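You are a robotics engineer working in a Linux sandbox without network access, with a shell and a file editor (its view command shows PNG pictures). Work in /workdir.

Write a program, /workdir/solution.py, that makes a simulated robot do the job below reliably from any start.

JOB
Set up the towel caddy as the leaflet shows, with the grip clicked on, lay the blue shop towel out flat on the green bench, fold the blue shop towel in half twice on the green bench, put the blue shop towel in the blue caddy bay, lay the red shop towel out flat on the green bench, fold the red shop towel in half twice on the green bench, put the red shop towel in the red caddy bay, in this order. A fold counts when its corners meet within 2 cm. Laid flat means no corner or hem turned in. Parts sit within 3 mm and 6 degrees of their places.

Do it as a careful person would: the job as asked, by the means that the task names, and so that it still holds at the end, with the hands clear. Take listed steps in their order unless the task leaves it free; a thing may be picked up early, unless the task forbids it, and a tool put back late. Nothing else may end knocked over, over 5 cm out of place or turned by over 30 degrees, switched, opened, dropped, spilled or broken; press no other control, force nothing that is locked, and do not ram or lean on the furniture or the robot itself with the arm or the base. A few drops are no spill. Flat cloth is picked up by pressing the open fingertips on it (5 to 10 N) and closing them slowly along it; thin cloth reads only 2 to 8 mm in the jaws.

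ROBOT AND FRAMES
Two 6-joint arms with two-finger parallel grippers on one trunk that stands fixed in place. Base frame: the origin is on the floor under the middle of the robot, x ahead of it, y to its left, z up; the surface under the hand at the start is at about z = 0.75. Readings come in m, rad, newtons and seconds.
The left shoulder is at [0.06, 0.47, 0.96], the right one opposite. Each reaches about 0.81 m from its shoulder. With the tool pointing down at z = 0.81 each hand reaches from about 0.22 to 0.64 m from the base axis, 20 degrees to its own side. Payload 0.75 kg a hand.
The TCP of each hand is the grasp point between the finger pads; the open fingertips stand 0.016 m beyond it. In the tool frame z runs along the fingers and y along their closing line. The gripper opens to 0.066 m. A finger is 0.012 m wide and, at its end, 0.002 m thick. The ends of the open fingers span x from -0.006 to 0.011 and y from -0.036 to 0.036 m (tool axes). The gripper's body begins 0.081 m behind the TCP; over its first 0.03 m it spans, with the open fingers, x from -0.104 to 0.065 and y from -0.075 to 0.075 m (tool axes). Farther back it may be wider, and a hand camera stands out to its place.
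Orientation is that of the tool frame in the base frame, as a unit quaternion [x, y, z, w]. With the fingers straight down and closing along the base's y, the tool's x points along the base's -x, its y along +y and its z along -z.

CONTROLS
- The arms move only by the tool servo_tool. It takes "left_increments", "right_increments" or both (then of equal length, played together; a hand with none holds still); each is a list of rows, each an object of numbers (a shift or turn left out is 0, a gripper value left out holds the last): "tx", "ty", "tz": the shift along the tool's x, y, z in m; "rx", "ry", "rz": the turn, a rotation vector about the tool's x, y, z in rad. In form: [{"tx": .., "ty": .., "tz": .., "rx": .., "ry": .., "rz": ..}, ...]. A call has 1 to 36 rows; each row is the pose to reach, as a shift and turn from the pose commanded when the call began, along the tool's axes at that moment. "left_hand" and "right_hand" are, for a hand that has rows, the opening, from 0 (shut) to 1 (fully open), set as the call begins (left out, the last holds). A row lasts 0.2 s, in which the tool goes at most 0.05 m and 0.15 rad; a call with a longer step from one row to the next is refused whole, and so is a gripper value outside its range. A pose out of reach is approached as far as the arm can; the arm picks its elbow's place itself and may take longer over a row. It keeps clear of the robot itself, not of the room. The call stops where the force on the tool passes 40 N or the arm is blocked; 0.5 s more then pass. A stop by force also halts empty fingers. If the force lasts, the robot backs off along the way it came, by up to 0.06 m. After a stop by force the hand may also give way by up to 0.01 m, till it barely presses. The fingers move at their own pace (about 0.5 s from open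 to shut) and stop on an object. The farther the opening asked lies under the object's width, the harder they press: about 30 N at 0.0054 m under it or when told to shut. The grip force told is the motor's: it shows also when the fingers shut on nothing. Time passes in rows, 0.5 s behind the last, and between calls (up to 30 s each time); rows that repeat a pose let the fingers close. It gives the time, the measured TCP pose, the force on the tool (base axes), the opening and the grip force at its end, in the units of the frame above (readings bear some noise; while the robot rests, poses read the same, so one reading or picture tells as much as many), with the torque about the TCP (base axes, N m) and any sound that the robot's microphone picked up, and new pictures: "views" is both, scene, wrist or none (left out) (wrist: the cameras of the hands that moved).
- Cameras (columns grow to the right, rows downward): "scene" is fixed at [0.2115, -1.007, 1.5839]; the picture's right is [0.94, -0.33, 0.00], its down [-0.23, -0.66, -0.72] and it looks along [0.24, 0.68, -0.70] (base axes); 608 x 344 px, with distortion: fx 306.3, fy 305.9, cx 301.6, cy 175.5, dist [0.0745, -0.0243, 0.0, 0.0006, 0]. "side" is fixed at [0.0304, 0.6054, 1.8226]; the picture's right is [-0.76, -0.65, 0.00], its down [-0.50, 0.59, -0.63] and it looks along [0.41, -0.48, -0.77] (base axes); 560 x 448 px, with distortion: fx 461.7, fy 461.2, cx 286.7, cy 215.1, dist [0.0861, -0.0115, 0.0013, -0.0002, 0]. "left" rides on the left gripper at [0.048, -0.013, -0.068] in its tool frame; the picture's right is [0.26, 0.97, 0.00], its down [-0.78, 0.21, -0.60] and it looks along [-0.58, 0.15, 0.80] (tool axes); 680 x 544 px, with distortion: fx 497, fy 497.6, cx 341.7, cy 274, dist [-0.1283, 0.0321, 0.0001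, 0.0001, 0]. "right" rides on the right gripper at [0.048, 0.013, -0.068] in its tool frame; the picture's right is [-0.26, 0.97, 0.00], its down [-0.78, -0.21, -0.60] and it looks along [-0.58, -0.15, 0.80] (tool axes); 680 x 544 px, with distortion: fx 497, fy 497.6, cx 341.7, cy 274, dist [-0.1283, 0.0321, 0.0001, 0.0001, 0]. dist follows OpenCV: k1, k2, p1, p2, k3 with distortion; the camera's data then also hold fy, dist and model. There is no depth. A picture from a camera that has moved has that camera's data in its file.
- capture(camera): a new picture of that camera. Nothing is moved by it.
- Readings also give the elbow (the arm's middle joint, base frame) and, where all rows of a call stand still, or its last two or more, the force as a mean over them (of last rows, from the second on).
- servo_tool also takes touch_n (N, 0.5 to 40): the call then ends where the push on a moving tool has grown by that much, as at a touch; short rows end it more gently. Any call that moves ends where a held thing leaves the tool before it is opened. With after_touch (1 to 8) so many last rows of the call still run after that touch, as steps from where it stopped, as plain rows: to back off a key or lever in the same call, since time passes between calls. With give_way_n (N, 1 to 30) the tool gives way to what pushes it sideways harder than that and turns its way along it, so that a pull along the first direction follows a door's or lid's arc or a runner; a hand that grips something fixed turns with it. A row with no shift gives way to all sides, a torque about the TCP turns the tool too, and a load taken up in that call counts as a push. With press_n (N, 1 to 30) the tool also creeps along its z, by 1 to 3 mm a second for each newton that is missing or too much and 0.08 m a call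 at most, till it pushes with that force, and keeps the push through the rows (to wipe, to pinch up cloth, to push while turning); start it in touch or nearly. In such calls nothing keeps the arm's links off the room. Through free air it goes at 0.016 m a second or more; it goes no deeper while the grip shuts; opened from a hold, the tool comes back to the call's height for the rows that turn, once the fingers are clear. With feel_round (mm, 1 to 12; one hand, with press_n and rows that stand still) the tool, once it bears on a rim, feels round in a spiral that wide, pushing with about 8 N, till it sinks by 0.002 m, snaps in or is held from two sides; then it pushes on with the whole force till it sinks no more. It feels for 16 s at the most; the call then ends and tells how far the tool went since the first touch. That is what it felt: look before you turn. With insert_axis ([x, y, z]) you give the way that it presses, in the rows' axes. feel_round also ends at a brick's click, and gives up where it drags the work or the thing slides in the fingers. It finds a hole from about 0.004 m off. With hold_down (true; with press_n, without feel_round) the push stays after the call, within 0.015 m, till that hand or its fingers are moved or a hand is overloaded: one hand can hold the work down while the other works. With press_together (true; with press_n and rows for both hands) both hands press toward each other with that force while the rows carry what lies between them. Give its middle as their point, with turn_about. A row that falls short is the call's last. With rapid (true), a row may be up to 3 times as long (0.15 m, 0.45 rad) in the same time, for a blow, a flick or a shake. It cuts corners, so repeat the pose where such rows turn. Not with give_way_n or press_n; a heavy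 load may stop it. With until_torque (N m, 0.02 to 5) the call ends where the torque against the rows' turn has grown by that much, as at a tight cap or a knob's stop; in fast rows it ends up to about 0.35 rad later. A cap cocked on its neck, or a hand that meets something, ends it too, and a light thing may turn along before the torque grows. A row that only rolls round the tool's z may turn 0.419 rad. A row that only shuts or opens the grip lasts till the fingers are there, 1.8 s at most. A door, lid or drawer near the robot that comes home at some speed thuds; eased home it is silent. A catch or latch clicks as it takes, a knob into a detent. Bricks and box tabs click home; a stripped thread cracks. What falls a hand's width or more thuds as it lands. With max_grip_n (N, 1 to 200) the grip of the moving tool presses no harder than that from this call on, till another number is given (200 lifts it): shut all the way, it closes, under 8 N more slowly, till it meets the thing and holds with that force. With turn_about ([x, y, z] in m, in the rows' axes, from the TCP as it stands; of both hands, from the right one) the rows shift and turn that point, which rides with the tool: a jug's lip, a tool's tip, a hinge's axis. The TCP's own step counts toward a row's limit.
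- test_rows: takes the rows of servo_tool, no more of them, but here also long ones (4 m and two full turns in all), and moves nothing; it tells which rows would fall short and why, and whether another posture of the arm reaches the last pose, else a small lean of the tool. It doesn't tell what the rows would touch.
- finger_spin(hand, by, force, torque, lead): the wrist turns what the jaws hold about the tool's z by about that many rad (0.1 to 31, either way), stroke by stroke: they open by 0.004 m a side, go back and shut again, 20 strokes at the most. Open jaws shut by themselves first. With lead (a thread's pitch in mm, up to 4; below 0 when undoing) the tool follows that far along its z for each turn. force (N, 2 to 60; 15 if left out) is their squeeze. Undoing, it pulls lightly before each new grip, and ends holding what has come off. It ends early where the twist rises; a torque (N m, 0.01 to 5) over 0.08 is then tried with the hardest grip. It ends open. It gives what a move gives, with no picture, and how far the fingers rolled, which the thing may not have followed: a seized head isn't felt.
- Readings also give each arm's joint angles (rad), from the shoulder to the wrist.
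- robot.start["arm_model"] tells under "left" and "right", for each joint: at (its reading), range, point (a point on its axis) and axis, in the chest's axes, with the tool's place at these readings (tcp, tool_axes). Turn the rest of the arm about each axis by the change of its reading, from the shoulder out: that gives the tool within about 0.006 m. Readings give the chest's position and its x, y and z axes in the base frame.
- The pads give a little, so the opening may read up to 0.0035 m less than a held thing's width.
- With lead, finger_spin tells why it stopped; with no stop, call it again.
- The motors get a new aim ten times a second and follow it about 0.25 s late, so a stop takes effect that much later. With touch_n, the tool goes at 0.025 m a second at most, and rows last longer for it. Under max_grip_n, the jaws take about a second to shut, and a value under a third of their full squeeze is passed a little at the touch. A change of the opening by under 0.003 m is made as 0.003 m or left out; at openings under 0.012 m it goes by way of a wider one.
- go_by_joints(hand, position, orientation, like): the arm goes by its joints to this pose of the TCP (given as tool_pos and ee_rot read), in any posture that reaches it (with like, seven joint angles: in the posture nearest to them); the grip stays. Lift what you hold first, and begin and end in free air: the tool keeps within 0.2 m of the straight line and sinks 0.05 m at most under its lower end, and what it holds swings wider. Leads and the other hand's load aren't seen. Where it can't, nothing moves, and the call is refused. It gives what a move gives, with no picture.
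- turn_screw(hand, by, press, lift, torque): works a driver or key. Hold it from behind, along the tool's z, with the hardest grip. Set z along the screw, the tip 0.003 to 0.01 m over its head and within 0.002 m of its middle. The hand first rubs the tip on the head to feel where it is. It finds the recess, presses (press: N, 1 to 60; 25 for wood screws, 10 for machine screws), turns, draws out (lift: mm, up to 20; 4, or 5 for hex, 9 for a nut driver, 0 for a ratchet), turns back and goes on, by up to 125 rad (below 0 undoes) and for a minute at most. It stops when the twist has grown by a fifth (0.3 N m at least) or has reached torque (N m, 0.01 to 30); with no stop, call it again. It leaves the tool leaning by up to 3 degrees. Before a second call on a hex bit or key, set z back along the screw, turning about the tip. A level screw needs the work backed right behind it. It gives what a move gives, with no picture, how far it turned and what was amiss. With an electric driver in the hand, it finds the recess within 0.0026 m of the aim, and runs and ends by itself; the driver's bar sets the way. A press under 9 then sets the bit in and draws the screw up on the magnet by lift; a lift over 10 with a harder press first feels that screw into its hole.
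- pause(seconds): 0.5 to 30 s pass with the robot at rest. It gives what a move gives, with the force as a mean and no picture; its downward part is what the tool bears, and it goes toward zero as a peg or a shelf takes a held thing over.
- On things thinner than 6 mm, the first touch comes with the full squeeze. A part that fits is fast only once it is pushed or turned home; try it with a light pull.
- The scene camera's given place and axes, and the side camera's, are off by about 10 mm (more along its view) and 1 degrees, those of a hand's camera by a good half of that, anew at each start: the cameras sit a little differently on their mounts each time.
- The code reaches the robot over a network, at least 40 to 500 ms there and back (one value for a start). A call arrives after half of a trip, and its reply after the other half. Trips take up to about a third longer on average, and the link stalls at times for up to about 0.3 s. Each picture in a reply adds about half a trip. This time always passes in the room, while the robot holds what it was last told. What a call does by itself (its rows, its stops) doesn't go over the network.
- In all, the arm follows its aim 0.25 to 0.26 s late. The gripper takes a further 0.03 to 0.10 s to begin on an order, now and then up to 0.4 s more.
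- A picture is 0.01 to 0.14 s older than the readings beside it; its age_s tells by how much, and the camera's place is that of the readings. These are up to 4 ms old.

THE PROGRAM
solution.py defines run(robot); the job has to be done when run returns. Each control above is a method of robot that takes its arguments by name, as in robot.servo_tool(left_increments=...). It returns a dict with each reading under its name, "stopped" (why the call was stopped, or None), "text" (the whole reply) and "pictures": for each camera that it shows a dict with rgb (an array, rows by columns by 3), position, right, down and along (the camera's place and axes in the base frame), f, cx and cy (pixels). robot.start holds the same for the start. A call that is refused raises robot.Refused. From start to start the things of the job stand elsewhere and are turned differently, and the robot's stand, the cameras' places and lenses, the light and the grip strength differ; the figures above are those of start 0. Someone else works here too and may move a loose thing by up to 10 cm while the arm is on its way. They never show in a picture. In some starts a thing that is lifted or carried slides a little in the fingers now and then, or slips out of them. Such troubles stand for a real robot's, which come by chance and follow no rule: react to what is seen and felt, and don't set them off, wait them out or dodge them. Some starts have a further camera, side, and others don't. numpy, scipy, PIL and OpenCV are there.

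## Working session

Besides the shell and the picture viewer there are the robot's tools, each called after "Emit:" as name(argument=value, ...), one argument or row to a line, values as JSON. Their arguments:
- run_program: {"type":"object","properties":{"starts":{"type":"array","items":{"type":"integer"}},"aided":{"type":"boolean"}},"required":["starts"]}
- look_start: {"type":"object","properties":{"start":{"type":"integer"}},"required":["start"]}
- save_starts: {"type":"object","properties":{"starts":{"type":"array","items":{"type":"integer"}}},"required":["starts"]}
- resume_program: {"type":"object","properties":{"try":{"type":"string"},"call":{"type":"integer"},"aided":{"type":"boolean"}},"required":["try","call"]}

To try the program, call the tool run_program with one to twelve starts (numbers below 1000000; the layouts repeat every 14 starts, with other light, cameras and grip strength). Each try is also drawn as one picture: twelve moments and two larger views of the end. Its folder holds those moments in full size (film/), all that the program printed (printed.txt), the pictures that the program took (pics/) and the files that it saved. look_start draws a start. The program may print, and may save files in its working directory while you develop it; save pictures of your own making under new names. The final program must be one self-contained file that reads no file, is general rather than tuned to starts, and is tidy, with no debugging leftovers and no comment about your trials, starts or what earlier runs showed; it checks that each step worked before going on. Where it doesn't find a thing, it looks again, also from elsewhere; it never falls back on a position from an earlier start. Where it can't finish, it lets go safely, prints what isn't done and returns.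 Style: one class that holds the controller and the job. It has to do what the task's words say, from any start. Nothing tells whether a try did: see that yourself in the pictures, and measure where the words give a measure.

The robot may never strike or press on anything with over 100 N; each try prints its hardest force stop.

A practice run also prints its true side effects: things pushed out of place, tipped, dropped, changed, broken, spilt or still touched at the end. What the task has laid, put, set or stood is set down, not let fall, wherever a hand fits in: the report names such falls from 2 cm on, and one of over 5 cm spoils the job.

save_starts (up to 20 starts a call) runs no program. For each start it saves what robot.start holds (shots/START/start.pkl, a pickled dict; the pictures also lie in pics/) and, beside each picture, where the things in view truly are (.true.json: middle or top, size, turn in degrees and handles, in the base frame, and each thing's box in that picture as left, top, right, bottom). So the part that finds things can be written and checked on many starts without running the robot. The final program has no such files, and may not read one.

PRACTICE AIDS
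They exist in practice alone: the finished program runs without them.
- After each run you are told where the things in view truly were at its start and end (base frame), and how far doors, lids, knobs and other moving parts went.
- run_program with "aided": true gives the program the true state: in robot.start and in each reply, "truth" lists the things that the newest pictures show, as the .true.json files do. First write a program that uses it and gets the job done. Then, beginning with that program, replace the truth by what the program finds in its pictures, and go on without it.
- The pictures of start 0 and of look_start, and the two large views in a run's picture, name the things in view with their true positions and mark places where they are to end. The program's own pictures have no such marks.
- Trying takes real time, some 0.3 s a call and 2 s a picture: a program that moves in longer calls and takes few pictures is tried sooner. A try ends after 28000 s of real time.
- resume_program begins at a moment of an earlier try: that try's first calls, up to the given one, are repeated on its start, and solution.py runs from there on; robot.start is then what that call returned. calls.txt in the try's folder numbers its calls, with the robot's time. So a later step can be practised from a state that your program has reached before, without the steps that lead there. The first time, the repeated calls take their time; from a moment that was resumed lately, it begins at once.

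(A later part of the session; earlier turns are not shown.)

```bash
cd /workdir && cat src/p7_towel.py
```

```text
    # -------------------------------------------------------------- handling a towel

    def can_work(self, hand, pose):
        """Whether the hand can be at this pose near the bench, clear of the room and of the robot's body."""
        return self.clear_of_room(pose) and body_of(pose)[:, 0].min() > 0.165 and self.posture(hand, pose) is not None

    def holds_cloth(self, hand):
        return 0.0009 < self.width(hand) < 0.02

    def approach(self, towel, poses, opening):
        """Brings the hands over their poses, by way of a look. Tells whether the towel is still as it was."""
        middle = np.mean([pose[0] for pose in poses.values()], 0)
        for hand in HANDS:
            if hand not in poses:
                self.park(hand)
        for hand, pose in poses.items():
            self.jump(hand, (pose[0] + 0.08 * UP + 0.02 * unit(pose[0] - middle), pose[1]))
        self.move({hand: raised(pose, 0.07) for hand, pose in poses.items()}, grip=dict.fromkeys(poses, opening))
        return all(self.unmoved(towel, self.look(hand), fingertips_of(pose)) for hand, pose in poses.items())

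    def touch_down(self, poses, force):
        """Lowers the fingertips onto the cloth at the poses and presses them on it."""
        self.move({hand: raised(pose, 0.025) for hand, pose in poses.items()})
        push = np.outer([0, 0, 0, 0.4, 0.8, 1], -force * UP)
        self.follow({hand: [raised(pose, z) for z in (0.016, 0.007, 0.002, 0, 0, 0)] for hand, pose in poses.items()},
                    forces=dict.fromkeys(poses, push))

    def let_go(self, hands, opening=0.45):
        """Opens the hands and lifts them off the cloth."""
        self.follow({hand: [self.arms[hand].goal] * 3 for hand in hands}, grip=dict.fromkeys(hands, opening))
        backs = {hand: self.pose(hand)[0] - 0.04 * self.pose(hand)[1][:, 2] for hand in hands}
        self.move({hand: [back, back + 0.05 * UP] for hand, back in backs.items()}, speed=0.15)
        self.hold(hands, grip=dict.fromkeys(hands, 1.0))

    def slide_towel(self, towel, point, goal, angle):
        """Slides the towel under two fingertips so that it turns by the angle and its point comes to the goal.

        Returns it as it then lies.
        """
        depth = ndimage.distance_transform_edt(towel.inner)
        deep = towel.points[depth > 0.6 * depth.max()]
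        middle = at(deep[np.argmin(np.linalg.norm(deep - towel.centre, axis=1))], 0)
        axis = bearing(np.linalg.eigh(np.cov(towel.points[towel.inner][:, :2].T))[1][:, 1])
        end, options = goal + turn(angle * UP) @ (middle - point), []
        for hand, yaw in itertools.product(HANDS, axis + np.arange(8) * np.pi / 4):
            path = [fingertips_over(middle + share * (end - middle), hand_down(yaw + share * angle), 0.002)
                    for share in np.linspace(0, 1, 13)]
            steps = len(list(itertools.takewhile(lambda pose: self.can_work(hand, pose), path)))
            rolls = np.array([self.posture(hand, pose)[5] for pose in path[:steps]])
            steps = min([steps, *(np.flatnonzero(np.abs(np.diff(rolls)) > 1) + 1)])
            if steps > 1:
                options.append((steps - 0.9 * np.cos(yaw - axis) ** 2 - 0.1 * np.abs(rolls).max(), hand, path[:steps]))
        if not options:
            return towel
        _, hand, path = max(options, key=lambda option: option[0])
        if self.approach(towel, {hand: path[0]}, 1.0):
            self.move({hand: raised(path[0], 0.03)})
            for level in (0.018, 0.012, 0.006, 0.0):
                self.follow({hand: [raised(path[0], level)] * 2}, forces={hand: -2 * UP})
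                height = self.pose(hand)[0][2] - path[0][0][2]
                if height > level + 0.001:
                    break
            self.log("slide", hand, len(path), np.degrees(angle), level, height)
            self.move({hand: [raised(pose, max(level, height - 0.001)) for pose in path]}, speed=0.1, rest=1,
                      forces={hand: -3 * UP})
            self.move({hand: self.pose(hand)[0] + 0.09 * UP})
        return self.find_towel(towel.colour, fingertips_of(self.pose(hand)))

    @staticmethod
    def grip_pose(grip, inside=0.0, height=0.0, tilt=0.0):
        """The tool's pose with its fingertips this far inward of the grip's point; tilt points them inward."""
        rotation = turn(tilt * np.cross(grip.inward, UP)) @ hand_down(bearing(grip.along), grip.pitch)
        return fingertips_over(grip.point + inside * grip.inward, rotation, grip.point[2] - BENCH_Z + height)

    def plan_grips(self, spots, least=0.0, sweep=0.0):
        """Grips at spots, given for each hand as a point, the way the hand faces and the way into the cloth.

        Each hand leans as little as it may. None if the hands cannot be there together.
        """
        choices = [[grip for pitch in np.arange(least, 0.76, 0.05)
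                    for grip in [SimpleNamespace(point=point, along=along, inward=inward, pitch=pitch)]
                    if all(self.can_work(hand, self.grip_pose(grip, *off)) for off in itertools.product({0, -sweep}, (0, 0.09)))]
                   for hand, (point, along, inward) in spots.items()]
        ways = np.array([heading(angle) for angle in np.arange(0, np.pi, 0.2)]).T
        for grips in sorted(itertools.product(*choices), key=lambda grips: sum(grip.pitch ** 2 for grip in grips)):
            spans = [body_of(self.grip_pose(grip)) @ ways for grip in grips]
            if len(grips) == 1 or (spans[0].min(0) - spans[1].max(0)).max() > 0.005:
                return dict(zip(spots, grips))
        return None

    def pinch(self, towel, grips, bite):
        """Pinches up the cloth at each grip; a wide bite takes more than one ply. Tells whether every hand holds it."""
        poses = {hand: self.grip_pose(grip) for hand, grip in grips.items()}
        if not self.approach(towel, poses, bite / JAW):
            return False
        self.touch_down(poses, 7)
        self.hold(list(grips), 2, grip=dict.fromkeys(grips, 0.0), max_grip_n=30)
        self.log("pinched", [(gap(poses[hand], self.pose(hand))[:3] * 1000, self.width(hand), grips[hand].pitch) for hand in grips])
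        return all(map(self.holds_cloth, grips))

    def sweep(self, grips, widths, tilt, force):
        """Takes the pressed fingers through these widths: the inner one stands still at the grip's point,
        and the outer one sweeps over the cloth."""
        def poses(width):
            return {hand: self.grip_pose(grip, -width / 2, -width / 2 * np.sin(tilt), tilt)
                    for hand, grip in grips.items()}

        self.touch_down(poses(widths[0]), force)
        for width in widths[1:]:
            self.follow({hand: [pose] for hand, pose in poses(width).items()}, forces=dict.fromkeys(grips, -force * UP),
                        grip=dict.fromkeys(grips, width / JAW * (width > 0.011)), max_grip_n=30)
        self.hold(list(grips), 2)
        self.log("swept", [(gap(poses(widths[-1])[hand], self.pose(hand))[:3] * 1000, self.width(hand)) for hand in grips])

    def carry(self, routes, speed):
        """Moves held cloth; after a stop it goes on to the routes' ends. Tells whether every hand still holds it."""
        if self.move(routes, speed):
            self.move({hand: route[-1] for hand, route in routes.items()}, speed)
        return all(map(self.holds_cloth, routes))

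    @staticmethod
    def hem_at(corner, side, toward=None):
        """Where to take the hem that runs ahead (side 1) or behind (-1) from a corner."""
        along = corner.ahead if side > 0 else corner.behind
        point = corner.point + INSET * along
        if toward is not None:
            along = heading(bearing(along) + np.clip(wrap(bearing(toward - point) - bearing(along)), -0.35, 0.35))
        return point + 0.012 * side * np.cross(UP, along), along, side * np.cross(UP, along)

    def choose_hem(self, towel, boldness):
        """What is most likely one whole hem: its doubt, its two ends, and the grips on them if they are in reach."""
        corners, options = self.corners_of(towel)[:6], []
        for first, second in itertools.permutations(corners, 2):
            between = np.roll(towel.blur, -first.index)[:(second.index - first.index) % len(towel.blur)]
            span = np.linalg.norm(first.point - second.point)
            if 0.11 < span < SIDE + 0.012 and len(between) < 1100 * SIDE and max(first.doubt, second.doubt) < 2.7:
                ends = sorted([self.hem_at(first, 1, second.point), self.hem_at(second, -1, first.point)],
                              key=lambda end: -end[0][1])
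                doubt = first.doubt + second.doubt + between.mean() / 3 + 6 * (SIDE - span)
                options.append(SimpleNamespace(doubt=doubt + boldness * self.chance.normal(), ends=ends))
        options = sorted(options, key=lambda option: option.doubt)[:3]
        for option in options:
            option.grips = self.plan_grips(dict(zip(HANDS, option.ends)), 0.2)
        self.log("pairs", [(o.doubt, o.ends[0][0][:2], o.ends[1][0][:2], bool(o.grips)) for o in options])
        return min(options, key=lambda option: option.doubt + 0.7 * (not option.grips), default=None)

    def present_hem(self, towel, hem):
        """Slides the towel so that the hem lies between the arms. A spread towel would crumple if turned far."""
        middle = (hem.ends[0][0] + hem.ends[1][0]) / 2
        angle = np.pi / 2 - bearing(hem.ends[0][0] - hem.ends[1][0])
        angle = angle if towel.area < 0.4 * SIDE ** 2 else np.clip(angle, -0.2, 0.2)
        nearest, rightmost, _ = ((towel.outline - middle) @ turn(angle * UP).T).min(0)
        x = max(np.clip(middle[0], 0.37, 0.41), 0.24 - nearest)
        return self.slide_towel(towel, middle, at((x, max(WORK[1], -0.22 - rightmost)), 0), angle)

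    def lay_out(self, hands):
        """Lifts the held corners till the towel hangs, and lays it down away from the robot."""
        def way(stops):
            return {hand: [fingertips_over((x, WORK[1] + side * (SIDE / 2 - INSET - 0.001)),
                                           hand_down(-side * np.pi / 2, 0.2), height * (1.5 - 0.25 * len(hands)))
                           for x, height in stops] for hand in hands for side in [1 if hand == "left" else -1]}

        lift = way(LIFT)
        self.carry({hand: [raised(self.arms[hand].goal, 0.06)] + lift[hand] for hand in hands}, 0.2)
        self.log("hanging", [self.width(hand) for hand in hands])
        self.hold(hands, 3)
        self.carry(way(LAY), 0.15)

    def grip_in_caddy(self, towel):
        """A grip in the middle of a towel that lies in or on the caddy, away from the walls. None if it lies clear."""
        u, v, _ = np.moveaxis(np.abs((towel.points - self.caddy[0]) @ self.caddy[1]), 2, 0)
        beyond = np.maximum(u - CADDY_U, v - CADDY_V)
        if (towel.inner & (beyond < -0.01)).sum() < 2500:
            return None
        free = (beyond < -0.035) & (u > 0.08) | (beyond > 0.03)
        k = np.unravel_index(np.argmax(ndimage.distance_transform_edt(towel.inner) * free), free.shape)
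        along, inward, _ = self.caddy[1].T
        return self.plan_grips({"right": (at(towel.points[k], (FLOOR + 0.002) * (beyond[k] < 0)), along, inward)})

    def spread(self, towel, boldness):
        """Takes the towel by two corners, or else by one, and lays it out. Returns it as it then lies.

        boldness is how far chance may overrule the choice of corners.
        """
        grips = self.grip_in_caddy(towel)
        for slides_left in range(4, -1, -1) if not grips else ():
            hem = self.choose_hem(towel, boldness)
            if (not hem or hem.doubt > 3.1) and np.linalg.norm(towel.centre - WORK) > 0.15 and slides_left:
                towel = self.slide_towel(towel, towel.centre, WORK, 0.0)
            elif hem and not hem.grips and slides_left:
                towel = self.present_hem(towel, hem)
            else:
                grips = hem and hem.grips
                break
        singles = ({hand: self.hem_at(corner, side)} for corner in self.corners_of(towel) for hand in HANDS
                   for side in (-1, 1))
        grips, place = grips or next(filter(None, map(self.plan_grips, singles)), None), towel.centre
        if not grips:
            raise JobError(f"the {towel.colour} towel is out of reach")
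        if self.pinch(towel, grips, 0.032):
            self.lay_out(list(grips))
            place = WORK
        self.let_go(list(grips))
        return self.find_towel(towel.colour, place)

    def square_of(self, towel, width):
        """The towel's corners, from the far right one anticlockwise with a side of this width as the far one,
        and the turn that would square it to the robot."""
        quad = self.quad_of(towel)
        sides = np.roll(quad.corners, -1, 0) - quad.corners
        angles = [wrap(np.pi / 2 - bearing(sides[k] - sides[k - 2])) for k in range(4)]
        far = min(range(4), key=lambda k: abs(angles[k]) + 9 * (abs(quad.sides[k] - width) > 0.06))
        return np.roll(quad.corners, -far, 0), angles[far]

    def smooth(self, towel):
        """Strokes the corners of the spread towel outward, two at a time. Returns it as it then lies."""
        far_right, far_left, near_left, near_right = self.square_of(towel, SIDE)[0]
        for pair, least in (((near_left, near_right), 0.1), ((far_left, far_right), 0.35))[:TUNE.smooth]:
            spots = {}
            for hand, corner, other in zip(HANDS, pair, pair[::-1]):
                along = unit(other - corner)
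                across = unit(towel.centre - corner - (towel.centre - corner) @ along * along)
                inward, along = np.cos(0.6) * across + np.sin(0.6) * along, np.cos(0.6) * along - np.sin(0.6) * across
                spots[hand] = (corner + 0.003 * along + 0.048 * inward, along, inward)
            grips = self.plan_grips(spots, least, JAW / 2)
            self.log("smooth", grips and [grip.pitch for grip in grips.values()])
            if grips and self.approach(towel, {hand: self.grip_pose(grip) for hand, grip in grips.items()}, 0.0):
                self.sweep(grips, np.linspace(0.004, 0.064, 6), -0.015, 3)
                self.move({hand: self.pose(hand)[0] + 0.08 * UP for hand in HANDS}, speed=0.15)
        return self.find_towel(towel.colour, towel.centre)

    def fold(self, towel, folds):
        """Folds the towel in half, or first slides it to where that can be done. Returns it as it then lies.

        Both hands pinch up its middle, so that the halves hang side by side, and draw them down onto the bench.
        """
        (far_right, far_left, near_left, near_right), angle = self.square_of(towel, SIDE / (folds + 1))
        left, right = ((far + near) / 2 if folds else near + SIDE / 2 * unit(far - near)
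                       for far, near in ((far_left, near_left), (far_right, near_right)))
        along, bite = unit(right - left), TUNE.bites[folds]
        inset, ahead = TUNE.insets[folds] * along, np.cross(UP, along)
        grips = self.plan_grips({"left": (left + inset, along, ahead), "right": (right - inset, -along, ahead)}, 0.35)
        if not grips or abs(angle) > 0.4:
            return self.slide_towel(towel, towel.centre, WORK, angle)
        way, lean, start = TUNE.ways[folds]
        middle, length, place = (left + right) / 2, (SIDE - bite) / 2, towel.centre

        def poses(x, height, lean):
            square = turn((-np.pi / 2 - bearing(along)) * UP)
            return {hand: fingertips_over((x, WORK[1], 0) + square @ (grip.point - middle),
                                          turn([0, lean, 0]) @ square @ self.grip_pose(grip)[1], height)
                    for hand, grip in grips.items()}

        if self.pinch(towel, grips, bite):
            self.truth("pinched")
            stops = [poses(start + way * length * run, length * height, way * lean) for run, height in DRAPE]
            lift = {hand: [self.grip_pose(grip, 0, 0.06), self.grip_pose(grip, 0, DRAPE[0][1] * length), stops[0][hand]]
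                    for hand, grip in grips.items()}
            self.carry(lift, 0.12)
            self.hold(HANDS, 2)
            self.truth("hanging")
            self.carry({hand: [stop[hand] for stop in stops[1:]] for hand in HANDS}, 0.12)
            self.truth("laid")
            self.log("widths", [self.width(hand) for hand in HANDS])
            place = (start + way * (length * DRAPE[-1][0] - SIDE / 4), WORK[1])
        self.let_go(HANDS, 0.25)
        return self.find_towel(towel.colour, place)

    def stow(self, towel):
        """Scoops up the folded towel by its spine and draws it over the caddy's side into its bay."""
        (far_right, far_left, near_left, near_right), angle = self.square_of(towel, SIDE / 2)
        way = TUNE.ways[1][0]
        left, right = (near_left, near_right) if way < 0 else (far_left, far_right)
        inward, spine = -way * heading(-angle), (left + right) / 2
        point = towel.centre + ((spine - towel.centre) @ inward + TUNE.scoop) * inward
        wide = min(TUNE.scoop + 0.01, 0.064)
        grips = self.plan_grips({"right": (at(point, 0.003), np.cross(inward, UP), inward)}, 0.0, JAW / 2)
        if not grips:
            self.slide_towel(towel, towel.centre, WORK - [SIDE / 4, 0, 0], angle)
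            return
        self.survey(BAY_VIEWS[towel.colour][:1])
        grip = grips["right"]

        def way(stops):
            return [compose(self.caddy, fingertips_at((LABELS[towel.colour], v, z), hand_down(0.0))) for v, z in stops]

        if self.approach(towel, {"right": self.grip_pose(grip, -wide / 2)}, wide / JAW):
            self.sweep(grips, np.linspace(wide, 0.01, 6), TUNE.tilt, TUNE.force)
            self.truth("scooped")
            self.look("right")
            lift = [self.grip_pose(grip, inside, height) for inside, height in ((0.005, 0.03), (0.035, 0.08), (0.06, 0.15))]
            if self.holds_cloth("right") and self.carry({"right": lift}, 0.1) and self.carry({"right": way(STOW[:1])}, 0.12):
                view = self.look("right")
                self.truth("carried")
                self.log("width", self.width("right"))
                sight = None if self.track_caddy(view) else self.sight_caddy(view, self.search_caddy(view))
                if sight and sight.support > 120:
                    self.place_caddy(sight.pose)
                self.carry({"right": way(STOW)}, 0.08)
                self.truth("in bay")
        self.let_go(["right"], TUNE.release)

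    def is_stowed(self, colour):
        """Whether the towel lies folded within its bay."""
        self.park("left")
        views = self.survey(BAY_VIEWS[colour])
        middle = compose(self.caddy, placed(LABELS[colour]))[0]
        towel = self.outline_towel(colour, views, middle, FLOOR + 0.006)
        if not towel:
            return False
        self.seen(towel, views)
        u, v, _ = np.abs((self.quad_of(towel).corners - middle) @ self.caddy[1]).max(0)
        return self.folds_of(towel) == 2 and u < 0.099 and v < CADDY_V

    def put_away(self, colour):
        """Lays the towel out, folds it twice and stows it. What comes next is read from how it lies."""
        towel, folds, passes, smoothed = self.find_towel(colour), None, 0, False
        for _ in range(TUNE.steps):
            seen = self.folds_of(towel)
            folds = seen if seen == 0 or (folds is not None and seen in (folds, folds + 1)) else None
            self.log("STATE", colour, folds)
            self.mark(f"{colour}_{self.robot.n}")
            if folds is None:
                if passes >= TUNE.passes:
                    break
                towel, passes, smoothed = self.spread(towel, 0.3 * max(0, passes - 3)), passes + 1, False
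            elif folds == 0 and not smoothed:
                towel, smoothed = self.smooth(towel), True
            elif folds < 2:
                towel = self.fold(towel, folds)
            else:
                self.stow(towel)
                if self.is_stowed(colour) or TUNE.passes == 1:
                    return
                towel = self.find_towel(colour, towel.centre)
        raise JobError(f"the {colour} towel is not folded and stowed")

    # ------------------------------------------------------------------------- job

    def retire(self, hand):
        """Sets down whatever the hand still holds and takes it out of the way."""
        self.move({hand: self.pose(hand)[0] + 0.05 * UP})
        self.park(hand)

    def run(self):
        steps = [("find the caddy", self.calibrate), ("set up the caddy", self.set_up_caddy),
                 ("put away the blue towel", lambda: self.put_away("blue")),
                 ("put away the red towel", lambda: self.put_away("red"))]
        while steps:
            try:
                steps[0][1]()
            except (JobError, self.robot.Refused) as trouble:
                print(f"Stopped: {trouble}. Not done: {', '.join(name for name, _ in steps)}.")
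                break
            steps.pop(0)
        for hand in HANDS:
            self.park(hand)


def run(robot):
    TowelJob(robot).run()
```

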